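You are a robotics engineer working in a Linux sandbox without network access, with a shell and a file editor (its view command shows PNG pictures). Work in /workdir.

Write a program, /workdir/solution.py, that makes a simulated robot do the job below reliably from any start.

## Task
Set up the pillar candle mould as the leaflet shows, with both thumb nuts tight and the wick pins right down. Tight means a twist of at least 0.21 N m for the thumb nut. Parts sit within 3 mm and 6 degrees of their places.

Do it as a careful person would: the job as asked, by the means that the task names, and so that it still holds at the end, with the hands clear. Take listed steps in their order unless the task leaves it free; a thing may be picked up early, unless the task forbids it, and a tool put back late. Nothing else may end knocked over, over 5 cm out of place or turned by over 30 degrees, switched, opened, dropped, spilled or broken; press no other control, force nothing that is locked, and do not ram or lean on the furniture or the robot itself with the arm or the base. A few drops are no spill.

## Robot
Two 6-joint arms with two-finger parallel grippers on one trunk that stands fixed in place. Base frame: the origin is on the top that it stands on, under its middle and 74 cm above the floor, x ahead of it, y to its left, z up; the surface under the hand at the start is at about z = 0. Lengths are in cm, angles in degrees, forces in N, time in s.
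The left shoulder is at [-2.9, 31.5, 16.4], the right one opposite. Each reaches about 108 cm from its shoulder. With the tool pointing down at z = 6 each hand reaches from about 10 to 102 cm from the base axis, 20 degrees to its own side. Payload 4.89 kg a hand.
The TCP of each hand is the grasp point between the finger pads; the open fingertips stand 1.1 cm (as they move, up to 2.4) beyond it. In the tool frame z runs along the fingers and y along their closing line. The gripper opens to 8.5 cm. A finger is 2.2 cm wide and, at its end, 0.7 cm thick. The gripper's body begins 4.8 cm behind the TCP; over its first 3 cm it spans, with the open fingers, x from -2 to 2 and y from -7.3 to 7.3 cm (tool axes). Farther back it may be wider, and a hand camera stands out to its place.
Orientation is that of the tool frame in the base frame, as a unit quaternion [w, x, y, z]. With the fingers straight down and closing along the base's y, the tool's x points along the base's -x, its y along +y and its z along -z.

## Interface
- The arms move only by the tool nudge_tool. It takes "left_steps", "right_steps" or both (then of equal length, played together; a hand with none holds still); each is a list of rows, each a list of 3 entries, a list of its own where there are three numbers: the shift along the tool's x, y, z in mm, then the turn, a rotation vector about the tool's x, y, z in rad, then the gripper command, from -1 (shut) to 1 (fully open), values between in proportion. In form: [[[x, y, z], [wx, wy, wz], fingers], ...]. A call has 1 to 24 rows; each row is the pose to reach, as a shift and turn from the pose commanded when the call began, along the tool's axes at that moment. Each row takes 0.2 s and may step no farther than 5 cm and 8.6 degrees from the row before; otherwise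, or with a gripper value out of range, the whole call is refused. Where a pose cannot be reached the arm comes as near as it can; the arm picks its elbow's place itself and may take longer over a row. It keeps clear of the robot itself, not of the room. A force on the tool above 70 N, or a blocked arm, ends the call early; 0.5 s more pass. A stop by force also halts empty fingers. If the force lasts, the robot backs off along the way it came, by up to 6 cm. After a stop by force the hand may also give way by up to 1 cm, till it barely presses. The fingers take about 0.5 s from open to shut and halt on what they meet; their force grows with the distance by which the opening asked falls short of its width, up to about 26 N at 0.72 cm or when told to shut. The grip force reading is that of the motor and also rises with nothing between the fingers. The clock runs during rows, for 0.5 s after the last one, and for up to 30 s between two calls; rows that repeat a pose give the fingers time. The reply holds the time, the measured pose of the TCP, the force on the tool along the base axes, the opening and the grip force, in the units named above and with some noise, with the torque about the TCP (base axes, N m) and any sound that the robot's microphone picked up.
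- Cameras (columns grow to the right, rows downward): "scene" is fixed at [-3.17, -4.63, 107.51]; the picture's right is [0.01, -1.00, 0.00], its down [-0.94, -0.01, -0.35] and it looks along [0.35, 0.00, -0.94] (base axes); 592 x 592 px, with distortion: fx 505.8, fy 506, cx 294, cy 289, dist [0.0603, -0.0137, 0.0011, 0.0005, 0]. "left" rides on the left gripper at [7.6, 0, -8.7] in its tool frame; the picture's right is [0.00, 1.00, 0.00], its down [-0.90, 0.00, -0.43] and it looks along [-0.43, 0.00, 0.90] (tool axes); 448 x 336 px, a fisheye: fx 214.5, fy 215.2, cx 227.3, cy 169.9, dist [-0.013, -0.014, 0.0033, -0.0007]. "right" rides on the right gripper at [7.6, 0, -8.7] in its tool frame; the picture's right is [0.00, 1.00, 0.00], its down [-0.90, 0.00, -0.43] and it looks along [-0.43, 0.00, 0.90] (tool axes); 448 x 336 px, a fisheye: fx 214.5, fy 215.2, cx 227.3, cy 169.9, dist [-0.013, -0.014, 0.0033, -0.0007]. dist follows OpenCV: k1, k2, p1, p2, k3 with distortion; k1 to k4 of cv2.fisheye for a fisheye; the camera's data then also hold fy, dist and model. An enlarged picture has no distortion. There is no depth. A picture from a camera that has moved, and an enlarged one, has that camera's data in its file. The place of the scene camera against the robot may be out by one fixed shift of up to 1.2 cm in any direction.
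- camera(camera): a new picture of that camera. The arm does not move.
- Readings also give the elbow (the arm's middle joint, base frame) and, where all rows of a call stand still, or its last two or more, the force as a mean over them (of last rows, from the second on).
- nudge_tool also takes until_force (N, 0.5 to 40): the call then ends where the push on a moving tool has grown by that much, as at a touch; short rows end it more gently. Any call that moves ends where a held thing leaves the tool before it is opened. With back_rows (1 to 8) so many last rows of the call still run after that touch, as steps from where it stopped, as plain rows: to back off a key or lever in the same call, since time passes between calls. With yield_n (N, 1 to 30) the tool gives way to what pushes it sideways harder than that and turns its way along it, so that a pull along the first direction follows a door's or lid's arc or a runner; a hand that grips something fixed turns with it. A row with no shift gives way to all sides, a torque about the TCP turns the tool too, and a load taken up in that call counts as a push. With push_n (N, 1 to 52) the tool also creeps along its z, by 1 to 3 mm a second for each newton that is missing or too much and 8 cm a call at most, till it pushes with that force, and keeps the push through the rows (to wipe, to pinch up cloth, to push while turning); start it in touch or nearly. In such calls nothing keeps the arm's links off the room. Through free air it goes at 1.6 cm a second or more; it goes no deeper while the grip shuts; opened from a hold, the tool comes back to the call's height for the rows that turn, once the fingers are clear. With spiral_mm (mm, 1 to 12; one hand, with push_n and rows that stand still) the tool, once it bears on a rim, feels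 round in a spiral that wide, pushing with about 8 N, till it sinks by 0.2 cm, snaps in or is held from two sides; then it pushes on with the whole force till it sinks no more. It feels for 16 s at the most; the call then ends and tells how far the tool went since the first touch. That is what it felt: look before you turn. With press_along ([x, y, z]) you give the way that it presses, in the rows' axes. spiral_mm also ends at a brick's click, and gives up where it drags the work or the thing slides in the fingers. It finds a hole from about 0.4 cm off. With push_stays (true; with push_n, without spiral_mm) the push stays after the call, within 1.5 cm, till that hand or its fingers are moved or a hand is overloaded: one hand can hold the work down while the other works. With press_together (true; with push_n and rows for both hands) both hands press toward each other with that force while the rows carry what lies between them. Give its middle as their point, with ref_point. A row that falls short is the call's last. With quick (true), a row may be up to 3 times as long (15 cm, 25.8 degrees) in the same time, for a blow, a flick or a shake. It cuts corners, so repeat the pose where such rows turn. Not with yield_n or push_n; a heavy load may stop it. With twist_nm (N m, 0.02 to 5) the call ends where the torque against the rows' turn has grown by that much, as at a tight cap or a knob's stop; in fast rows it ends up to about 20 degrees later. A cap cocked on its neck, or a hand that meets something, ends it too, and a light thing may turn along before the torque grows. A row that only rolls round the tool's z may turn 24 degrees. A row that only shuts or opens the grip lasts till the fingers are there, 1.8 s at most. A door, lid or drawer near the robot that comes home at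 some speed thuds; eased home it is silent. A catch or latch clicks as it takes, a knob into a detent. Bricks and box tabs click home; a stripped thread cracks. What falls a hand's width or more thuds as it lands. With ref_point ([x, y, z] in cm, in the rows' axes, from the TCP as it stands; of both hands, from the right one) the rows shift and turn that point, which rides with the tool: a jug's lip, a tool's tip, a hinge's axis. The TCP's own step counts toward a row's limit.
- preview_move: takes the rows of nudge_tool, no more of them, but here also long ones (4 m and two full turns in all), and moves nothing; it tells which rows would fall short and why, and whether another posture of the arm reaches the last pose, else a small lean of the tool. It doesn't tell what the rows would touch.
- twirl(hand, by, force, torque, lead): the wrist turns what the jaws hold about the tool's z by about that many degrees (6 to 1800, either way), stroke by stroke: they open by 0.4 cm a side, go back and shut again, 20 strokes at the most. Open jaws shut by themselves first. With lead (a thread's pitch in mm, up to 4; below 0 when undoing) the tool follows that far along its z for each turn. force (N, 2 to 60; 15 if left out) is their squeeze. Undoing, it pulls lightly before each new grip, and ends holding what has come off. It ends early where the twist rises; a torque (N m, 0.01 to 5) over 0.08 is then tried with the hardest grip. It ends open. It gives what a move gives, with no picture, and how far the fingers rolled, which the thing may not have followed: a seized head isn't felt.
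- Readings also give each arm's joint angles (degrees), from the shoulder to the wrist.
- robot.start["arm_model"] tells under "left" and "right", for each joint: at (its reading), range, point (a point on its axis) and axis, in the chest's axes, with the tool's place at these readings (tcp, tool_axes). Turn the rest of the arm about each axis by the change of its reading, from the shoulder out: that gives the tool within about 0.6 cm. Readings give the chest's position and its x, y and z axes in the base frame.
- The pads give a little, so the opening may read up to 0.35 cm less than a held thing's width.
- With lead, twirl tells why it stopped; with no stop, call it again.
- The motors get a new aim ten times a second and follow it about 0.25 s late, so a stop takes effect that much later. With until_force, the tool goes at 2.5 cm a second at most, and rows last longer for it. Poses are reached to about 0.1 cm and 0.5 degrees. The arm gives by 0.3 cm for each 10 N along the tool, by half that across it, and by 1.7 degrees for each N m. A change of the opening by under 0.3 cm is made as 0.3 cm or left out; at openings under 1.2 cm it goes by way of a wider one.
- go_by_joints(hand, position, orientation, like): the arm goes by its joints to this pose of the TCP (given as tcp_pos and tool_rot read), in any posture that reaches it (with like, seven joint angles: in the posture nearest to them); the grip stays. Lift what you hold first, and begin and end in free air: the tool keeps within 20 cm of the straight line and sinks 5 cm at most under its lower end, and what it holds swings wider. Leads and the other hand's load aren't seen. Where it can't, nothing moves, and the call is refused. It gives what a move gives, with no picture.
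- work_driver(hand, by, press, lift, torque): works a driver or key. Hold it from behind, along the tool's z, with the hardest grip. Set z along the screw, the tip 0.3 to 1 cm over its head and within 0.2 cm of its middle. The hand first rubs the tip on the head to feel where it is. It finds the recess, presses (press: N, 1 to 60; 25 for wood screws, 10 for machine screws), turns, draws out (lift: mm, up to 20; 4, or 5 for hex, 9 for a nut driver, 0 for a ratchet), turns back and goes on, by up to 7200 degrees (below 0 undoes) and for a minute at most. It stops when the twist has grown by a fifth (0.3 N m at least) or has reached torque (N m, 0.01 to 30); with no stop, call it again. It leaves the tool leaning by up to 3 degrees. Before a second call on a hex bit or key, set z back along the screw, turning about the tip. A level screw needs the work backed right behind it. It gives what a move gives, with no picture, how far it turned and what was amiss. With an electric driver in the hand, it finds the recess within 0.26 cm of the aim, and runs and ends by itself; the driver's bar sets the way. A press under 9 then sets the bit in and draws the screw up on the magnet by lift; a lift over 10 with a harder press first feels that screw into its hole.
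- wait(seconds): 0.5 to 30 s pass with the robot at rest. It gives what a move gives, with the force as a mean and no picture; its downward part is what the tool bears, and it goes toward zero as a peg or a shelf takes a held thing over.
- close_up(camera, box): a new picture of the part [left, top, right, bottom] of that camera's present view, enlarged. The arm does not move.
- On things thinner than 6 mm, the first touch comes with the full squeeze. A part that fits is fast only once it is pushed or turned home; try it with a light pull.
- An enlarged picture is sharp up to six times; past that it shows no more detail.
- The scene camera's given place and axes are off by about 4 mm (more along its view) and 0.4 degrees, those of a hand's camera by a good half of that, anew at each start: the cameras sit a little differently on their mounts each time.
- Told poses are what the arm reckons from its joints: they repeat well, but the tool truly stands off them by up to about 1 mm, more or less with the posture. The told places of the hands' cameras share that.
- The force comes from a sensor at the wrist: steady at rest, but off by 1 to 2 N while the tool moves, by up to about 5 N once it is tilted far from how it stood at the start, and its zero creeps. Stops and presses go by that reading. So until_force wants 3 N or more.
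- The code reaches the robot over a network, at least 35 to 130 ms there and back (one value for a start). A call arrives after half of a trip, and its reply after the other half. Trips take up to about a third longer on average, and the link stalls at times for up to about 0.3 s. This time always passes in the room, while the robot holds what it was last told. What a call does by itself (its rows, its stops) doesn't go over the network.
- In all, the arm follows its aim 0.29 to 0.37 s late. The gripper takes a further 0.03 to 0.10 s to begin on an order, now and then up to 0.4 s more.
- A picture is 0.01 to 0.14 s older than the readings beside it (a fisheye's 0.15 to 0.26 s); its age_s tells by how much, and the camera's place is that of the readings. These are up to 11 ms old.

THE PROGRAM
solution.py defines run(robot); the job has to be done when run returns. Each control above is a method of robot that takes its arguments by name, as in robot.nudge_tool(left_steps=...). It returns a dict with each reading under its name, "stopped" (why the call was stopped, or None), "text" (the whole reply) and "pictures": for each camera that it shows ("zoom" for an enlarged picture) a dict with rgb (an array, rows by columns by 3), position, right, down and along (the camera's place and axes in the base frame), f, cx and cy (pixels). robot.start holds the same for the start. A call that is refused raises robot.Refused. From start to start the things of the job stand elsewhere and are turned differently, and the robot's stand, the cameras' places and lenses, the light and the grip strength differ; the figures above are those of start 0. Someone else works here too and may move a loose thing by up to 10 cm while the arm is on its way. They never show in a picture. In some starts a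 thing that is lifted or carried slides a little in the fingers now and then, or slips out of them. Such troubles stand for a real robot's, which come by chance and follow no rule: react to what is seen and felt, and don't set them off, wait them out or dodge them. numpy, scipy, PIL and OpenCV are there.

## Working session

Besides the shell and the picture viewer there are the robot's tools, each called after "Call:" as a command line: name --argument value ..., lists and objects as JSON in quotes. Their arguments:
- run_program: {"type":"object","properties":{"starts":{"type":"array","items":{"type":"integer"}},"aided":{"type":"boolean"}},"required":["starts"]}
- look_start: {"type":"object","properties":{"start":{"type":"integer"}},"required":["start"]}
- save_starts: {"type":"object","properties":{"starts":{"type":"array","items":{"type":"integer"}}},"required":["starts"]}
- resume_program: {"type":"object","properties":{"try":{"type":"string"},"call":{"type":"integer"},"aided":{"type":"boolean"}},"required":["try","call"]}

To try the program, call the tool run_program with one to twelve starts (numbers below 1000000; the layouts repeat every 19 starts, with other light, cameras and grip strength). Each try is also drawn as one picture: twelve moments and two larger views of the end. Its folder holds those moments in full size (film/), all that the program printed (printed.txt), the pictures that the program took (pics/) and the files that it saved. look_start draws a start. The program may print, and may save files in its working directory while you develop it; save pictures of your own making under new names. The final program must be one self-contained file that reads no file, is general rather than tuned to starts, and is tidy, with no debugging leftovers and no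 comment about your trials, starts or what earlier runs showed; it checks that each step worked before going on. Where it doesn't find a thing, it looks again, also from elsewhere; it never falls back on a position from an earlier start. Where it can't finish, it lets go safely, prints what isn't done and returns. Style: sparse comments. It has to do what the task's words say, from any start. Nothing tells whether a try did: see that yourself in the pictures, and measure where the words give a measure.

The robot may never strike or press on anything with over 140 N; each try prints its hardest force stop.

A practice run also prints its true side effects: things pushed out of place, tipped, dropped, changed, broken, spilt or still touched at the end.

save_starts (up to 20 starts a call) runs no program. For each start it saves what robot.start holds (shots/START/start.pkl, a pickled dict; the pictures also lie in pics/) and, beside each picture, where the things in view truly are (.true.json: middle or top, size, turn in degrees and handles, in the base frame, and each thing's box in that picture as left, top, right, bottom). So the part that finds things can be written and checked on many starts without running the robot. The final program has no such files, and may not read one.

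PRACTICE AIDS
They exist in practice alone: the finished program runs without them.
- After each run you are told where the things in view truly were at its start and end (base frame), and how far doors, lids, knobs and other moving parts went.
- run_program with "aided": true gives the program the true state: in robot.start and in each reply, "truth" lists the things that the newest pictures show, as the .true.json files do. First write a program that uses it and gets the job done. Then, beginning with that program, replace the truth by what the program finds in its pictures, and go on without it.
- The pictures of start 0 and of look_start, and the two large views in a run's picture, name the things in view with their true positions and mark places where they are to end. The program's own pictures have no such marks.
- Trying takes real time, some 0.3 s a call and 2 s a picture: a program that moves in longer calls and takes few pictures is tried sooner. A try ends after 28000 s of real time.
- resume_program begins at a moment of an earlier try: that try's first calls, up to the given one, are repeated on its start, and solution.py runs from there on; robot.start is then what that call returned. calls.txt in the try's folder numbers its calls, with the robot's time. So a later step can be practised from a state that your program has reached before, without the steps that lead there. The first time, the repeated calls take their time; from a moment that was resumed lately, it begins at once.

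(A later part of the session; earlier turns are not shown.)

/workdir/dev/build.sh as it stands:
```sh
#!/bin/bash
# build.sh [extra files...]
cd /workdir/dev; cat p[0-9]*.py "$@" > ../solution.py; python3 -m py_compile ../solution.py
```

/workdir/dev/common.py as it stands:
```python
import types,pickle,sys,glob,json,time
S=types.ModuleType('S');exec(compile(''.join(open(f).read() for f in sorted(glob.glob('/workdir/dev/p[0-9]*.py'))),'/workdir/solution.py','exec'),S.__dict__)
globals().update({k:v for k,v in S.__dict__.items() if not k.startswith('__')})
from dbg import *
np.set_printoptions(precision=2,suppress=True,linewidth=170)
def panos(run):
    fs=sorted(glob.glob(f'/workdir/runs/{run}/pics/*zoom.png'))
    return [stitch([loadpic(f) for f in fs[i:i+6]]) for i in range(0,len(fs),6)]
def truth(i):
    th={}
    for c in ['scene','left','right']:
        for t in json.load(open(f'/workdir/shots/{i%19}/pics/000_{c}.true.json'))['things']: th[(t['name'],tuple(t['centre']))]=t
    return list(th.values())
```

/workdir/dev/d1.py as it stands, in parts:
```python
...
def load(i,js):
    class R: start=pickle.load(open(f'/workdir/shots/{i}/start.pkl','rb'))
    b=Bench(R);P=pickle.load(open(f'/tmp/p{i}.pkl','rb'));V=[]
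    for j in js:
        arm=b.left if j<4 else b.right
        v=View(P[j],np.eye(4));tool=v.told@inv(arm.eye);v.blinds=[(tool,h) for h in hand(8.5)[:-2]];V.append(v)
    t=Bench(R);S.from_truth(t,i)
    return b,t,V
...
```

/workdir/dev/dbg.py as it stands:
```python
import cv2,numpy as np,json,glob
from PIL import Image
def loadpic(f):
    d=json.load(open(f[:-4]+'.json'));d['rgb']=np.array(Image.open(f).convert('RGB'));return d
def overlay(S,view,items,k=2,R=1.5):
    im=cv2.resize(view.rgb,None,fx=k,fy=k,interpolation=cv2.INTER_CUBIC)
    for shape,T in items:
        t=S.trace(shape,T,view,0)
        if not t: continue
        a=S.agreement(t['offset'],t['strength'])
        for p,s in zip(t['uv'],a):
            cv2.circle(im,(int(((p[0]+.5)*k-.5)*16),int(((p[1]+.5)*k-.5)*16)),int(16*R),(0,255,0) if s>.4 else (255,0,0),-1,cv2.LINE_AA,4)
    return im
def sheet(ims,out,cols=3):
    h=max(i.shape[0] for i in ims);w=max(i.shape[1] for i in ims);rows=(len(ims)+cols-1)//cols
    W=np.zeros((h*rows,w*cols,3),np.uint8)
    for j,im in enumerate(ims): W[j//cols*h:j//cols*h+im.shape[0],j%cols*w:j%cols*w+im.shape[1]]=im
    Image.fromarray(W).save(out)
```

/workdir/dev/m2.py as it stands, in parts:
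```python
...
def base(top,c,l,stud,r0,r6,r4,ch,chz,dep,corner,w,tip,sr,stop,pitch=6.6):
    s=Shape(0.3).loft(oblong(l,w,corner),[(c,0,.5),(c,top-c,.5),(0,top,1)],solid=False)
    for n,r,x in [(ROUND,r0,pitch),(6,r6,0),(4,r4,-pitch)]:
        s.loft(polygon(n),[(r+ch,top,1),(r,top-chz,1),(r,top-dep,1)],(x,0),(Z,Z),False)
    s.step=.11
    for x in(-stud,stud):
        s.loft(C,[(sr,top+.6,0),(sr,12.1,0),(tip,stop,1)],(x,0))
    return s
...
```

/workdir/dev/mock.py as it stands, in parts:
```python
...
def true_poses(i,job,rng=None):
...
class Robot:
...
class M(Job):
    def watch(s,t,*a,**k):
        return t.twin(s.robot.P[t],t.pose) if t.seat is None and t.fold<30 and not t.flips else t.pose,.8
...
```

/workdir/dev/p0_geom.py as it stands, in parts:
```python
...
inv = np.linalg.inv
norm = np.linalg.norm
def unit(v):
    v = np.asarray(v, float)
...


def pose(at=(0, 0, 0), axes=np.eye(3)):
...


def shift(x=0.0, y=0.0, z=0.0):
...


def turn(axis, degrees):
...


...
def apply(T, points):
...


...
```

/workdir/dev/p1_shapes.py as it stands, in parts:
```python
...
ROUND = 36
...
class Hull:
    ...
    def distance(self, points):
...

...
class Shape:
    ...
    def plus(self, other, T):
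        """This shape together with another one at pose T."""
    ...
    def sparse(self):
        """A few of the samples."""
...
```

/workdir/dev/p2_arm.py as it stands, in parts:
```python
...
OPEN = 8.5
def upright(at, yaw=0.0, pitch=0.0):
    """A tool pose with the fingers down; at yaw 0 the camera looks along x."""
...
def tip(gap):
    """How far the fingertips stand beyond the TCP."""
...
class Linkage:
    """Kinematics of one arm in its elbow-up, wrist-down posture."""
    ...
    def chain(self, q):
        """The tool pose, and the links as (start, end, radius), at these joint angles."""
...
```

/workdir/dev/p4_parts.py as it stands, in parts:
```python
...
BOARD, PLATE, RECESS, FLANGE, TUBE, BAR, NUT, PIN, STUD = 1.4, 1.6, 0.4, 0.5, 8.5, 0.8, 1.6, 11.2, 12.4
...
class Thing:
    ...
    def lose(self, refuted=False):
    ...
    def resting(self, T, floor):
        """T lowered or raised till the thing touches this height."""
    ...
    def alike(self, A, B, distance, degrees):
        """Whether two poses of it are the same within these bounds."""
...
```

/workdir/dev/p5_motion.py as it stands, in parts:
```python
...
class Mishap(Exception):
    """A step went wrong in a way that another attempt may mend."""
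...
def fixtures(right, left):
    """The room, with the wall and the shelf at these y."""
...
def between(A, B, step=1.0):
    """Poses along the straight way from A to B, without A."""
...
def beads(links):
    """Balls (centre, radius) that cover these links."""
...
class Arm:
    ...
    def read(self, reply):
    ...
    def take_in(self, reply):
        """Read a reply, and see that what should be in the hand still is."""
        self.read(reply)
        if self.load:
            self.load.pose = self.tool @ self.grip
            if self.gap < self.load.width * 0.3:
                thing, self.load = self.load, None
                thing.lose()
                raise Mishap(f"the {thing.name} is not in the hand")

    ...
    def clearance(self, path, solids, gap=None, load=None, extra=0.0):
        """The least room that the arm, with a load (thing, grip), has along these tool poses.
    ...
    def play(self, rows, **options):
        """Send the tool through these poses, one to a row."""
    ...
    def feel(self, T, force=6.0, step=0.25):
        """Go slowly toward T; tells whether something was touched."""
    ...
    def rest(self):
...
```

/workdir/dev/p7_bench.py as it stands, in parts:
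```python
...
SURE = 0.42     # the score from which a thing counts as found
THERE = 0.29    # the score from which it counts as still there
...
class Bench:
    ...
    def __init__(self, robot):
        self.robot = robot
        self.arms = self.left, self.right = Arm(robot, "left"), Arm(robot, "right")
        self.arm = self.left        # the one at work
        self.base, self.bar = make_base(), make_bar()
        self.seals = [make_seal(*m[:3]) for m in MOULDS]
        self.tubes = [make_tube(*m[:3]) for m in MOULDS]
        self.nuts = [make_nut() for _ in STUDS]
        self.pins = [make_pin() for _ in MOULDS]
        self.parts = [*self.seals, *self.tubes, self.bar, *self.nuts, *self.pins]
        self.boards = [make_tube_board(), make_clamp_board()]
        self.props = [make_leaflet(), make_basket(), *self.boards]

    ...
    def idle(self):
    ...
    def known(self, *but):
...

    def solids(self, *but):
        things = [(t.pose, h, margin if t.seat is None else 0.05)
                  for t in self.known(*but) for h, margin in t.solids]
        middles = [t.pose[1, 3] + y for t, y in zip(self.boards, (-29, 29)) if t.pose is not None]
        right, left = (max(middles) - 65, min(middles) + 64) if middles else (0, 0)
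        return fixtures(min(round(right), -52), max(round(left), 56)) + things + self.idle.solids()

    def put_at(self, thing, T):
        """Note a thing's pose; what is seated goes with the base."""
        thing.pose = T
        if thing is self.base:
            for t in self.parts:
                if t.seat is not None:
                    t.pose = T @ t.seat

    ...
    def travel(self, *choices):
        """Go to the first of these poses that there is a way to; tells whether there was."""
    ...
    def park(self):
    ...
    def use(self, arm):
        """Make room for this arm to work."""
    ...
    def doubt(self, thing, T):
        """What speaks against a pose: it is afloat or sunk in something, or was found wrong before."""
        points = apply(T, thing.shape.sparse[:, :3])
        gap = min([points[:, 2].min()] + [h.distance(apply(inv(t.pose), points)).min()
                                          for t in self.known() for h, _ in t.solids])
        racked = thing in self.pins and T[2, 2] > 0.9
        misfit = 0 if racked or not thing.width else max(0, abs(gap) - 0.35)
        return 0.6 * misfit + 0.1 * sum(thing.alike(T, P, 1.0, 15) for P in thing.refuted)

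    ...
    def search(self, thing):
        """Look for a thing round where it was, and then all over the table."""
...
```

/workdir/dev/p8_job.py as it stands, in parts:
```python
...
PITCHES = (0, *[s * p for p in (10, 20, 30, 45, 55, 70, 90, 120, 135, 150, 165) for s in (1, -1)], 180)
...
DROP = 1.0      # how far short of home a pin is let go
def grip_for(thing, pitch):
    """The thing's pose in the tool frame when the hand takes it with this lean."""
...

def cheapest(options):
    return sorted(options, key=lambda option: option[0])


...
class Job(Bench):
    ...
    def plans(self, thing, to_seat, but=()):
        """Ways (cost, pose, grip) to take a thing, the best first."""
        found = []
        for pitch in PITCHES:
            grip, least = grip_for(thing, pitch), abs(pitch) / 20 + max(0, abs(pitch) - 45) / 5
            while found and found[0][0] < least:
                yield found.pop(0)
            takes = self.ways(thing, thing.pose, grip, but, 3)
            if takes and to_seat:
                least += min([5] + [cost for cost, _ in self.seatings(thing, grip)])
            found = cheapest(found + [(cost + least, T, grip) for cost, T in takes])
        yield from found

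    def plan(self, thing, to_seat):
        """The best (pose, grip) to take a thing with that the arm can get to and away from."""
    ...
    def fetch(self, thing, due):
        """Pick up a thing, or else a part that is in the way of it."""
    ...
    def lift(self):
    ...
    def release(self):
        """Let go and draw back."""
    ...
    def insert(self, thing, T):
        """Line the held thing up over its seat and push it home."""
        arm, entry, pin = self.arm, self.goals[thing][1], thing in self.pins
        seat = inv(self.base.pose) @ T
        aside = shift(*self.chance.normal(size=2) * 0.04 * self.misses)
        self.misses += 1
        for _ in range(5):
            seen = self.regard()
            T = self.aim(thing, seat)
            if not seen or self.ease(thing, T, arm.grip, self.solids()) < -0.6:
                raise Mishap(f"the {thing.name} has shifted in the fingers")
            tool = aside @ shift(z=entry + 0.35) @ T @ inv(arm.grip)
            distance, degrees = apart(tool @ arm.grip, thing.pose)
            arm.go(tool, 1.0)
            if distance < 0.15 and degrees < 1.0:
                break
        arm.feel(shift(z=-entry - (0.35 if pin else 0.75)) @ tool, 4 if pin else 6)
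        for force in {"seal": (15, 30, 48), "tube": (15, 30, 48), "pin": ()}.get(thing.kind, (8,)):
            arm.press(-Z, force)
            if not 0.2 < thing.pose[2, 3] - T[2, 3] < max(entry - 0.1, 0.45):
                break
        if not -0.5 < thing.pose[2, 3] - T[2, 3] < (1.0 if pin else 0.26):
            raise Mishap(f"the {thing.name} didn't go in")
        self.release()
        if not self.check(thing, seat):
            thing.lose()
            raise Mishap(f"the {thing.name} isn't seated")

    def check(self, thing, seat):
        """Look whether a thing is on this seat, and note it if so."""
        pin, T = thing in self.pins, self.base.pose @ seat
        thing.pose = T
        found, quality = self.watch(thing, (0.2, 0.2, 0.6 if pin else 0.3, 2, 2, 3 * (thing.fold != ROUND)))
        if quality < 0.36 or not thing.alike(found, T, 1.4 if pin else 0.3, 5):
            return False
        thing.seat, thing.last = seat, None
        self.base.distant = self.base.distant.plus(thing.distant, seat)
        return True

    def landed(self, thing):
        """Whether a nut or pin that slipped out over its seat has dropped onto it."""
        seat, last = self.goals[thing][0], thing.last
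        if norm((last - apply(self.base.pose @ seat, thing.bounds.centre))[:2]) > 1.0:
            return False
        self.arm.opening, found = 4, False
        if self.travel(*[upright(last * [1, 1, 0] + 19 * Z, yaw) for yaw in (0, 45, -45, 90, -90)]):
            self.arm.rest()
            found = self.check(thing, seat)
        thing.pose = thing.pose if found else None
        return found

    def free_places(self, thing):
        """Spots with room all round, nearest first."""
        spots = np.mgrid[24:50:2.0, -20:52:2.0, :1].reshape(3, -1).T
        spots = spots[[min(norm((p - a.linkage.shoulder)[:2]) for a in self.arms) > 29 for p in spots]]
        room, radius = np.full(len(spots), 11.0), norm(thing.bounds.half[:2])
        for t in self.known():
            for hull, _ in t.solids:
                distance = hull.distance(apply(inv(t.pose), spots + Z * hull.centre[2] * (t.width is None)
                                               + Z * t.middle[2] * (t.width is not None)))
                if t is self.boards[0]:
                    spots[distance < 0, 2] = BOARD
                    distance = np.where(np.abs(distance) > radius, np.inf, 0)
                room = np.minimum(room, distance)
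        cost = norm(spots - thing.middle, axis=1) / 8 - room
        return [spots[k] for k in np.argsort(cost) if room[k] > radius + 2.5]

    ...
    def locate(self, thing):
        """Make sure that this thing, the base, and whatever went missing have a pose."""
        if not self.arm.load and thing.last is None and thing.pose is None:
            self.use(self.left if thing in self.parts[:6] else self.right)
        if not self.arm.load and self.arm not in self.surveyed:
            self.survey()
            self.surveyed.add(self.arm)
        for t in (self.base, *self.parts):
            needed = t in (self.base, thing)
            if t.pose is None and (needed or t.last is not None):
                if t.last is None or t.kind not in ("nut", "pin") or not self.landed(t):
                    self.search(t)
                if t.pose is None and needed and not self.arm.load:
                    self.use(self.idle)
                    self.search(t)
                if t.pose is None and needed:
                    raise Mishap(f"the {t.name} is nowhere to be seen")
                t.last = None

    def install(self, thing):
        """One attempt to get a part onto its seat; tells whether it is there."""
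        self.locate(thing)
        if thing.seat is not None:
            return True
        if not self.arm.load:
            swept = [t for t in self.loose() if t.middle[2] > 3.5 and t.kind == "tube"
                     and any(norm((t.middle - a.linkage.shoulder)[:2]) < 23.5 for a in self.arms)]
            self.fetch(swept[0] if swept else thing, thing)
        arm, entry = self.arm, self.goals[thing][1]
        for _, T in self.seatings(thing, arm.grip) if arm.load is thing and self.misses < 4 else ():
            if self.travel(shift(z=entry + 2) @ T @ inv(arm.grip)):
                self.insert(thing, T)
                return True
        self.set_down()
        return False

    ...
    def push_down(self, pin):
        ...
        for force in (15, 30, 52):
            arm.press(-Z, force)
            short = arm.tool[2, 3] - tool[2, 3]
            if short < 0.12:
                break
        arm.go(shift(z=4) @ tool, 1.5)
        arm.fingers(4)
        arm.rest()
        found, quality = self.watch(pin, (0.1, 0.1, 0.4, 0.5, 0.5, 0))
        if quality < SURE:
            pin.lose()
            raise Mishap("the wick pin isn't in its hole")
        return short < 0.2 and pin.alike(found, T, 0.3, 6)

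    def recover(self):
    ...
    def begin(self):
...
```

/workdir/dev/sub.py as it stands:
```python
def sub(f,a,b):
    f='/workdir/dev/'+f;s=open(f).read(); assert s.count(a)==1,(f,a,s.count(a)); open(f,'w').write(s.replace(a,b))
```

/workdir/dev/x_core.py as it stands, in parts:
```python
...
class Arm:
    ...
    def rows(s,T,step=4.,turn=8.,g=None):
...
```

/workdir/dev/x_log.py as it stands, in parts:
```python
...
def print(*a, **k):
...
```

```bash
cd /workdir/dev; python3 - <<'E'
from sub import sub
a=open('p8_job.py').read()
i=a.index('        self.release()\n        if not self.check');j=a.index('    def free_places')
a=a[:i]+'''        self.release()
        if not self.check(thing, seat):
            raise Mishap(f"the {thing.name} isn't seated")

    def check(self, thing, seat):
        """Look whether a thing is on this seat, and note where it is."""
        pin, T = thing in self.pins, self.base.pose @ seat
        thing.pose = T
        thing.pose, quality = self.watch(thing, (0.2, 0.2, 0.6 if pin else 0.3, 2, 2, 3 * (thing.fold != ROUND)))
        if quality < 0.36:
            thing.lose()
        elif thing.alike(thing.pose, T, DROP + 0.4 if pin else 0.3, 5) and thing.pose[2, 3] < T[2, 3] + 0.3:
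            thing.pose, thing.seat = T, seat
            self.base.distant = self.base.distant.plus(thing.distant, seat)
        return thing.seat is not None

    def check_under(self, thing):
        """Look whether a nut or pin that slipped out over its seat has dropped onto it."""
        seat, at = self.goals[thing][0], thing.last * [1, 1, 0]
        if norm((at - (self.base.pose @ seat)[:3, 3])[:2]) < 1.0 and not self.arm.load:
            self.arm.opening = 4
            if self.travel(*[upright(at + 19 * Z, yaw) for yaw in (0, 45, -45, 90, -90)]):
                self.arm.rest()
                self.check(thing, seat)

'''+a[j:]
open('p8_job.py','w').write(a)
sub('p8_job.py','''            if t.pose is None and (needed or t.last is not None):
                if t.last is None or t.kind not in ("nut", "pin") or not self.landed(t):
                    self.search(t)
''','''            if t.pose is None and t.last is not None and t.kind in ("nut", "pin"):
                self.check_under(t)
            if t.pose is None and (needed or t.last is not None):
                self.search(t)
''')
sub('p8_job.py','''        found, quality = self.watch(pin, (0.1, 0.1, 0.4, 0.5, 0.5, 0))
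        if quality < SURE:
            pin.lose()
            raise Mishap("the wick pin isn't in its hole")
        return short < 0.2 and pin.alike(found, T, 0.3, 6)
''','''        pin.pose = shift(z=short) @ T
        pin.pose, quality = self.watch(pin, (0.2, 0.2, 0.4, 2, 2, 0))
        if quality < THERE:
            pin.lose()
            raise Mishap("the wick pin isn't in its hole")
        if short > 0.2 or not pin.alike(pin.pose, T, 0.4, 6):
            pin.seat = None
            raise Mishap("the wick pin won't go right down")
        return True
''')
E
./build.sh; cat > mc.py <<'E'
from mock import *
# mc.py layout...: share of dropped poses near the base that no arm can take
rng=np.random.default_rng(1)
def staged(i,k):
    r=Robot(i);j=r.job=M(r);r.P=true_poses(i,j);j.o=[];j.begin()
    for t,T in r.P.items(): t.pose=T
    for a in j.arms: a.calibrated=True
    for t in j.parts[:k]:
        t.seat=j.goals[t][0] if t not in j.nuts or k<9 else shift(z=-.6)@j.goals[t][0];t.pose=j.base.pose@t.seat
    j.use(j.right);j.use(j.left);j.park()
    return j
def drop(j,t):
    while True:
        p=np.r_[rng.uniform(-18,18),rng.uniform(-9,9),0]
        tilt=rng.choice({'nut':[0,180,45,90],'seal':[0,180],'tube':[0,90,90],'pin':[87],'bar':[0,90]}[t.kind])
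        T=j.base.pose@pose(p)@turn(Z,rng.uniform(0,360))@turn(X,tilt)@pose(-t.bounds.centre)
        on=abs(p[0])<13.4 and abs(p[1])<4.4
        T=t.resting(T,PLATE if on else 0);pts=apply(T,t.shape.rows[::3,:3])
        if all(h.distance(apply(inv(k.pose),pts)).min()>0.02 for k in j.known(t) for h,_ in k.solids): return T,p,tilt
if __name__=='__main__':
  for k in map(int,sys.argv[1].split(',')):
    n=0;bad=[];t0=time.time()
    for i in map(int,sys.argv[3:]):
        j=staged(i,k);t=j.parts[k]
        for _ in range(int(sys.argv[2])):
            t.pose,p,tilt=drop(j,t);n+=1;ok=False
            for a in j.arms:
                j.arm=a
                if j.plan(t,True): ok=True;break
            if not ok: bad.append(f'L{i}({p[0]:.1f},{p[1]:.1f})t{tilt}')
    print(t.name,f'{len(bad)}/{n} cpu {time.time()-t0:.0f}',*bad[:14],flush=True)
E
(timeout 500 python3 -u mc.py 7,9,2 14 0 2 6 7 11 & timeout 500 python3 -u mc.py 4,5,6 10 0 2 6 7 11; wait)
```

```text
Traceback (most recent call last):
  File "/workdir/dev/mc.py", line 24, in <module>
    j=staged(i,k);t=j.parts[k]
  File "/workdir/dev/mc.py", line 5, in staged
    r=Robot(i);j=r.job=M(r);r.P=true_poses(i,j);j.o=[];j.begin()
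                                                       ~~~~~~~^^
  File "/workdir/solution.py", line 1684, in begin
    self.use(self.left)
    ~~~~~~~~^^^^^^^^^^^
  File "/workdir/solution.py", line 1099, in use
    self.park()
    ~~~~~~~~~^^
  File "/workdir/solution.py", line 1093, in park
    self.reach(*[upright(at) for at in PARKS[self.arm.side]])
    ~~~~~~~~~~^^^^^^^^^^^^^^^^^^^^^^^^^^^^^^^^^^^^^^^^^^^^^^^
  File "/workdir/solution.py", line 1088, in reach
    raise Mishap(f"no free way for the {self.arm.side} arm")
S.Mishap: no free way for the right arm
Traceback (most recent call last):
  File "/workdir/dev/mc.py", line 24, in <module>
    j=staged(i,k);t=j.parts[k]
  File "/workdir/dev/mc.py", line 5, in staged
    r=Robot(i);j=r.job=M(r);r.P=true_poses(i,j);j.o=[];j.begin()
                                                       ~~~~~~~^^
  File "/workdir/solution.py", line 1684, in begin
    self.use(self.left)
    ~~~~~~~~^^^^^^^^^^^
  File "/workdir/solution.py", line 1099, in use
    self.park()
    ~~~~~~~~~^^
  File "/workdir/solution.py", line 1093, in park
    self.reach(*[upright(at) for at in PARKS[self.arm.side]])
    ~~~~~~~~~~^^^^^^^^^^^^^^^^^^^^^^^^^^^^^^^^^^^^^^^^^^^^^^^
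  File "/workdir/solution.py", line 1088, in reach
    raise Mishap(f"no free way for the {self.arm.side} arm")
S.Mishap: no free way for the right arm
```

```bash
cd /workdir/dev; python3 - <<'E'
from common import *
for i in range(19):
    st=pickle.load(open(f'/workdir/shots/{i}/start.pkl','rb'));o=[]
    for s in('right','left'):
        L=Linkage(st,s);q=np.delete(st[s+'_joint angles'],2);b=beads(L.chain(q)[1]);o+=[round((b[:,1]-b[:,3]).min() if s=='right' else (b[:,1]+b[:,3]).max(),1),np.round(st[s+'_tcp_pos']).tolist()]
    print(i,round(L.shoulder[1],1),*o)
E
```

```text
0 42.0 -56.7 [35.0, -44.0, 30.0] 50.6 [39.0, -3.0, 34.0]
1 42.0 -56.6 [36.0, -43.0, 36.0] 50.6 [39.0, -4.0, 38.0]
2 42.0 -50.6 [51.0, -28.0, 27.0] 50.6 [38.0, -6.0, 35.0]
3 42.0 -56.5 [32.0, -46.0, 38.0] 58.1 [46.0, 42.0, 33.0]
4 42.0 -58.9 [41.0, -45.0, 35.0] 50.6 [47.0, -8.0, 36.0]
5 42.0 -50.6 [51.0, -28.0, 27.0] 50.6 [39.0, -3.0, 36.0]
6 42.0 -50.6 [65.0, -28.0, 30.0] 50.6 [54.0, 15.0, 30.0]
7 42.0 -56.7 [34.0, -44.0, 28.0] 50.6 [38.0, -6.0, 33.0]
8 42.0 -68.9 [25.0, -64.0, 34.0] 50.6 [39.0, -3.0, 34.0]
9 42.0 -63.9 [47.0, -51.0, 31.0] 50.6 [47.0, -2.0, 27.0]
10 42.0 -56.6 [36.0, -43.0, 30.0] 50.6 [56.0, -0.0, 35.0]
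11 42.0 -66.0 [48.0, -54.0, 30.0] 50.6 [39.0, -3.0, 36.0]
12 42.0 -58.7 [34.0, -49.0, 33.0] 50.6 [47.0, -2.0, 29.0]
13 42.0 -56.5 [37.0, -43.0, 32.0] 50.6 [56.0, -5.0, 31.0]
14 42.0 -61.6 [36.0, -53.0, 35.0] 50.6 [38.0, -7.0, 37.0]
15 42.0 -68.5 [43.0, -60.0, 33.0] 50.6 [38.0, -7.0, 32.0]
16 42.0 -58.8 [34.0, -49.0, 36.0] 50.6 [39.0, -5.0, 37.0]
17 42.0 -65.2 [50.0, -52.0, 30.0] 50.6 [47.0, -9.0, 28.0]
18 42.0 -62.6 [43.0, -51.0, 34.0] 50.6 [38.0, -5.0, 30.0]
```

```bash
cd /workdir/dev; python3 - <<'E'
from sub import sub
sub('p7_bench.py','''        right, left = (max(middles) - 65, min(middles) + 64) if middles else (0, 0)
        return fixtures(min(round(right), -52), max(round(left), 56)) + things + self.idle.solids()
''','''        ends = self.span + ([max(middles) - 65, min(middles) + 64] if middles else [])
        return fixtures(round(min(ends)), round(max(ends))) + things + self.idle.solids()
''')
sub('p7_bench.py','''        self.arm = self.left        # the one at work
''','''        self.arm = self.left        # the one at work
        balls = beads([link for arm in self.arms for link in arm.linkage.chain(arm.q)[1]])
        self.span = [min(balls[:, 1] - balls[:, 3]) - 1.5, max(56, *(balls[:, 1] + balls[:, 3] + 1.5))]
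''')
sub('p7_bench.py','''    def solids(self, *but):
''','''    def solids(self, *but):
        """What not to touch. The room is as wide as the arms stood at first, or as the boards tell."""
''')
E
./build.sh; (timeout 550 python3 -u mc.py 7,9,2 14 0 2 6 7 11 2>&1 | tail -5 & timeout 550 python3 -u mc.py 4,5,6 10 0 2 6 7 11 2>&1 | tail -5; wait)
```

```text
hexagonal tube 23/50 cpu 29 L0(-8.1,-8.9)t90 L0(-12.6,-0.3)t90 L0(3.2,-8.6)t90 L0(15.1,5.9)t90 L0(17.1,2.3)t90 L0(-10.5,7.3)t90 L2(16.3,-6.2)t90 L2(-12.8,3.9)t90 L2(-8.5,-3.8)t90 L2(-13.2,-2.0)t90 L2(-16.8,5.5)t90 L6(11.2,8.6)t90 L6(-4.2,8.8)t90 L6(-12.2,4.0)t90
square tube 6/50 cpu 25 L0(9.0,4.1)t90 L2(15.8,-6.2)t90 L6(11.9,8.0)t90 L7(6.9,7.8)t90 L7(-12.5,1.3)t90 L11(11.1,-3.2)t0
clamp bar 45/50 cpu 16 L0(-15.9,5.7)t90 L0(-9.2,3.5)t0 L0(-0.3,8.6)t90 L0(-16.9,-7.9)t90 L0(13.1,-3.6)t90 L0(-13.2,-3.0)t90 L0(-11.7,-5.4)t90 L0(1.8,8.6)t0 L0(-10.9,-1.3)t0 L2(-12.4,8.4)t90 L2(-4.5,-7.5)t90 L2(-0.1,-3.5)t90 L2(8.9,3.7)t90 L2(-9.0,3.9)t0
thumb nut 28/70 cpu 65 L0(11.5,3.3)t90 L0(-8.1,-8.9)t90 L0(7.9,6.0)t90 L0(3.2,-8.6)t90 L0(-11.6,-1.9)t45 L2(13.2,2.4)t45 L2(15.0,3.4)t90 L2(-15.2,-0.2)t45 L2(-3.5,-3.7)t0 L2(-9.7,6.1)t0 L2(-10.8,8.8)t45 L2(-11.3,3.1)t180 L6(-8.5,-3.8)t45 L6(-2.5,3.3)t0
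wick pin 37/70 cpu 130 L0(7.7,3.2)t87 L0(4.7,8.7)t87 L0(11.9,7.1)t87 L0(9.7,8.1)t87 L0(15.7,1.6)t87 L0(-16.6,-7.2)t87 L2(-9.6,6.3)t87 L2(5.5,8.0)t87 L2(9.0,3.7)t87 L2(-11.1,8.3)t87 L2(-17.6,-0.5)t87 L2(17.0,-8.9)t87 L2(-7.8,-7.1)t87 L6(-3.1,-8.4)t87
square seal 2/70 cpu 39 L6(-11.5,-8.3)t0 L6(17.4,-1.5)t0
```

```bash
cd /workdir/dev; python3 - <<'E'
from sub import sub
sub('p5_motion.py','if self.gap < self.load.width * 0.3:','if self.gap < 0.4:')
sub('p8_job.py','''def cheapest(options):''','''def grips(thing):
    """All the grips on a thing with their costs, the cheapest first."""
    variants = [(0, np.eye(4))]
    if thing.name == "hexagonal tube":      # across its corners, for when it lies
        variants += [(6, turn(Z, 30))]
    if thing.kind == "bar":
        variants += [(3, shift(4)), (3, shift(-4))]
    return cheapest([(abs(p) / 20 + max(0, abs(p) - 45) / 5 + cost, grip_for(thing, p) @ variant)
                     for p, (cost, variant) in product(PITCHES, variants)])


def cheapest(options):''')
sub('p8_job.py','''        for pitch in PITCHES:
            grip, least = grip_for(thing, pitch), abs(pitch) / 20 + max(0, abs(pitch) - 45) / 5
            while''','''        for least, grip in grips(thing):
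            while''')
sub('p8_job.py','''        thing.lose()
        raise Mishap(f"the hands can't get at the {thing.name}")

''','''        for arm in (self.arm, self.idle):
            self.use(arm)
            if self.drag(thing):
                return
        thing.lose()
        raise Mishap(f"the hands can't get at the {thing.name}")

    def slides(self, thing):
        """Free shifts over the table for a thing, those that leave it the most room first."""
        lying = abs(thing.pose[2, 2]) < 0.8
        ways = [turn(Z, a)[:3, 0] for a in range(0, 360, 20)]
        if thing.fold == ROUND and lying:       # it would roll from under the finger
            ways = [unit(s * thing.pose[:3, 2] * [1, 1, 0]) for s in (1, -1)]
        points, found = apply(thing.pose, thing.shape.sparse[::3, :3]), []
        for way in ways:
            for k in range(1, 15):
                if self.gaps(points + k * way + 0.3 * Z, thing).min() < -0.1:
                    break
                end = thing.middle + k * way
                inside = min(end[0] - 17, 52 - end[0], *[norm((end - a.linkage.shoulder)[:2]) - 27 for a in self.arms])
                room = min(self.gaps(end[None] * [1, 1, 0] + 6 * Z, thing)[0], 10) + min(inside, 0)
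                if k > 3 and k % 2 == 0:
                    found.append((k / 8 - room + self.chance.random() * self.troubles / 2, k * way))
        return [step for _, step in cheapest(found)]

    def drag(self, thing):
        """Draw a thing that can't be gripped into the open under a fingertip; tells whether there was a way."""
        arm, solids = self.arm, self.solids(thing)
        axis = np.argmax(thing.bounds.half)
        spots = [thing.middle + k * thing.pose[:3, axis] for k in ((0, 8, -8) if thing is self.bar else (0,))]
        if thing in self.pins:
            spots = [apply(thing.pose, (PIN - 0.9) * Z)]
        for step, spot, lean, yaw in product(self.slides(thing)[:12:2], spots, (0, 25, -25, 45, -45), range(0, 360, 30)):
            column = spot + np.arange(6, 0, -0.1)[:, None] * Z
            inside = np.min([h.distance(apply(inv(thing.pose), column)) for h in thing.shape.hulls], axis=0) < 0
            tool = upright(column[np.argmax(inside)] + 0.1 * Z, yaw, lean) @ shift(np.sign(lean), 0, -tip(0))
            way = between(shift(z=2.5) @ tool, tool) + between(tool, pose(step) @ tool)
            if arm.clearance(way[::2], solids, 0) >= 0 and arm.clearance(way, solids, 0) >= 0:
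                arm.opening = 0
                if self.travel(shift(z=2.5) @ tool):
                    arm.feel(shift(z=-1) @ tool, 4)
                    arm.play(between(arm.tool, pose(step) @ arm.tool, 0.7), push_n=5,
                             press_along=(-arm.tool[2, :3]).tolist())
                    thing.pose = pose(step) @ thing.pose
                    thing.lose()
                    self.lift()
                    return True
        return False

''')
sub('p7_bench.py','''    def put_at(self''','''    def gaps(self, points, *but):
        """How far each point is from the nearest known thing."""
        return np.min([h.distance(apply(inv(t.pose), points)) for t in self.known(*but) for h, _ in t.solids]
                      + [np.full(len(points), np.inf)], axis=0)

    def put_at(self''')
sub('p7_bench.py','''        gap = min([points[:, 2].min()] + [h.distance(apply(inv(t.pose), points)).min()
                                          for t in self.known() for h, _ in t.solids])
''','''        gap = min(points[:, 2].min(), self.gaps(points).min())
''')
sub('p8_job.py','''            self.fetch(swept[0] if swept else thing, thing)
        arm, entry''','''            self.fetch(swept[0] if swept else thing, thing)
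        if not self.arm.load:
            return False
        arm, entry''')
sub('p8_job.py','''np.full(len(spots), 11.0), norm(thing.bounds.half[:2])''','''np.full(len(spots), 11.0), min(norm(thing.bounds.half[:2]), 5)''')
a=open('mc.py').read()
a=a[:a.index("            t.pose,p,tilt=drop")]+'''            t.pose,p,tilt=drop(j,t);n+=1;ok=False;first=True
            for tries in range(3):
                for a in j.arms:
                    j.arm=a
                    if j.plan(t,True): ok=True;break
                if ok:break
                nd+=first;first=False
                for a in j.arms:
                    j.arm=a;keep=t.pose,a.tool,a.q,a.gap,dict(j.robot.r);j.moved=None
                    t.lose=lambda:None
                    d=j.drag(t);a.tool,a.q,a.gap=keep[1:4];j.robot.r=keep[4];a.opening=OPEN
                    if d:
                        q=apply(inv(j.base.pose),t.middle);t.pose=t.resting(t.pose,PLATE if abs(q[0])<13.4 and abs(q[1])<4.4 else 0);break
                else: break
            if not ok: bad.append(f'L{i}({p[0]:.1f},{p[1]:.1f})t{tilt}d{tries}')
    print(t.name,f'{len(bad)}/{nd}/{n} cpu {time.time()-t0:.0f}',*bad[:14],flush=True)
'''
a=a.replace("n=0;bad=[]","n=nd=0;bad=[]")
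open('mc.py','w').write(a)
E
./build.sh; (timeout 550 python3 -u mc.py 7,9 10 0 2 6 7 11 2>&1 | tail -5 & timeout 550 python3 -u mc.py 4,5,6 8 0 2 6 7 11 2>&1 | tail -5; wait)
```

```text
hexagonal tube 2/6/40 cpu 43 L7(-17.3,-3.8)t90d0 L7(-15.3,-7.8)t0d0
square tube 3/7/40 cpu 34 L2(-16.1,2.2)t90d0 L7(-14.2,-7.9)t0d0 L7(16.9,-1.6)t90d2
clamp bar 29/31/40 cpu 74 L0(11.9,4.2)t90d2 L0(13.3,-2.9)t90d1 L0(-14.3,-3.2)t90d2 L0(-13.7,-8.0)t90d2 L0(-5.4,-3.9)t90d2 L0(-14.0,-6.6)t90d2 L2(16.3,2.2)t90d2 L2(-11.2,-4.1)t90d2 L2(10.0,1.5)t90d1 L2(10.9,0.5)t90d1 L2(2.1,-7.5)t90d2 L2(-7.0,-3.7)t90d2 L2(-10.4,2.8)t90d1 L6(-0.3,8.6)t90d2
thumb nut 7/21/50 cpu 111 L2(-11.6,-1.9)t45d0 L2(15.0,3.4)t90d2 L6(9.4,-8.5)t45d2 L7(-16.3,-5.9)t180d0 L7(-8.5,-3.8)t45d0 L7(-17.3,-7.5)t0d0 L7(-13.2,-2.0)t90d0
wick pin 15/26/50 cpu 151 L0(-12.3,-4.0)t87d0 L0(-7.6,8.3)t87d2 L0(7.7,8.4)t87d2 L2(7.5,4.0)t87d0 L2(0.1,7.7)t87d2 L6(-5.0,-3.8)t87d0 L6(-13.2,-0.3)t87d0 L6(-3.9,3.8)t87d0 L6(-12.9,1.7)t87d0 L6(-12.7,8.5)t87d2 L7(-17.7,-3.1)t87d0 L7(16.5,5.5)t87d0 L7(-16.5,-7.1)t87d0 L7(-8.9,-3.9)t87d0
```

```bash
cd /workdir; ls dev; wc -l dev/p*.py; cat dev/build.sh
```

```text
build.sh
common.py
d1.py
d2.py
d3.py
d4.py
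d5.py
d6.py
d7.py
d8.py
dbg.py
l.py
l2.py
lg.py
m1.py
m2.py
m3.py
m4.py
mc.py
mkp.py
mock.py
p0_geom.py
p1_shapes.py
p2_arm.py
p3_vision.py
p4_parts.py
p5_motion.py
p6_find.py
p7_bench.py
p8_job.py
runmock.sh
sub.py
t1.py
t2.py
t3.py
t4.py
t5.py
t6.py
vs.py
why.py
x1.py
x2.py
x3.py
x4.py
x4a.py
x5.py
x6.py
x_aid.py
x_core.py
x_log.py
   73 dev/p0_geom.py
  119 dev/p1_shapes.py
   92 dev/p2_arm.py
  191 dev/p3_vision.py
  153 dev/p4_parts.py
  193 dev/p5_motion.py
  157 dev/p6_find.py
  262 dev/p7_bench.py
  544 dev/p8_job.py
 1784 total
#!/bin/bash
# build.sh [extra files...]
cd /workdir/dev; cat p[0-9]*.py "$@" > ../solution.py; python3 -m py_compile ../solution.py
```

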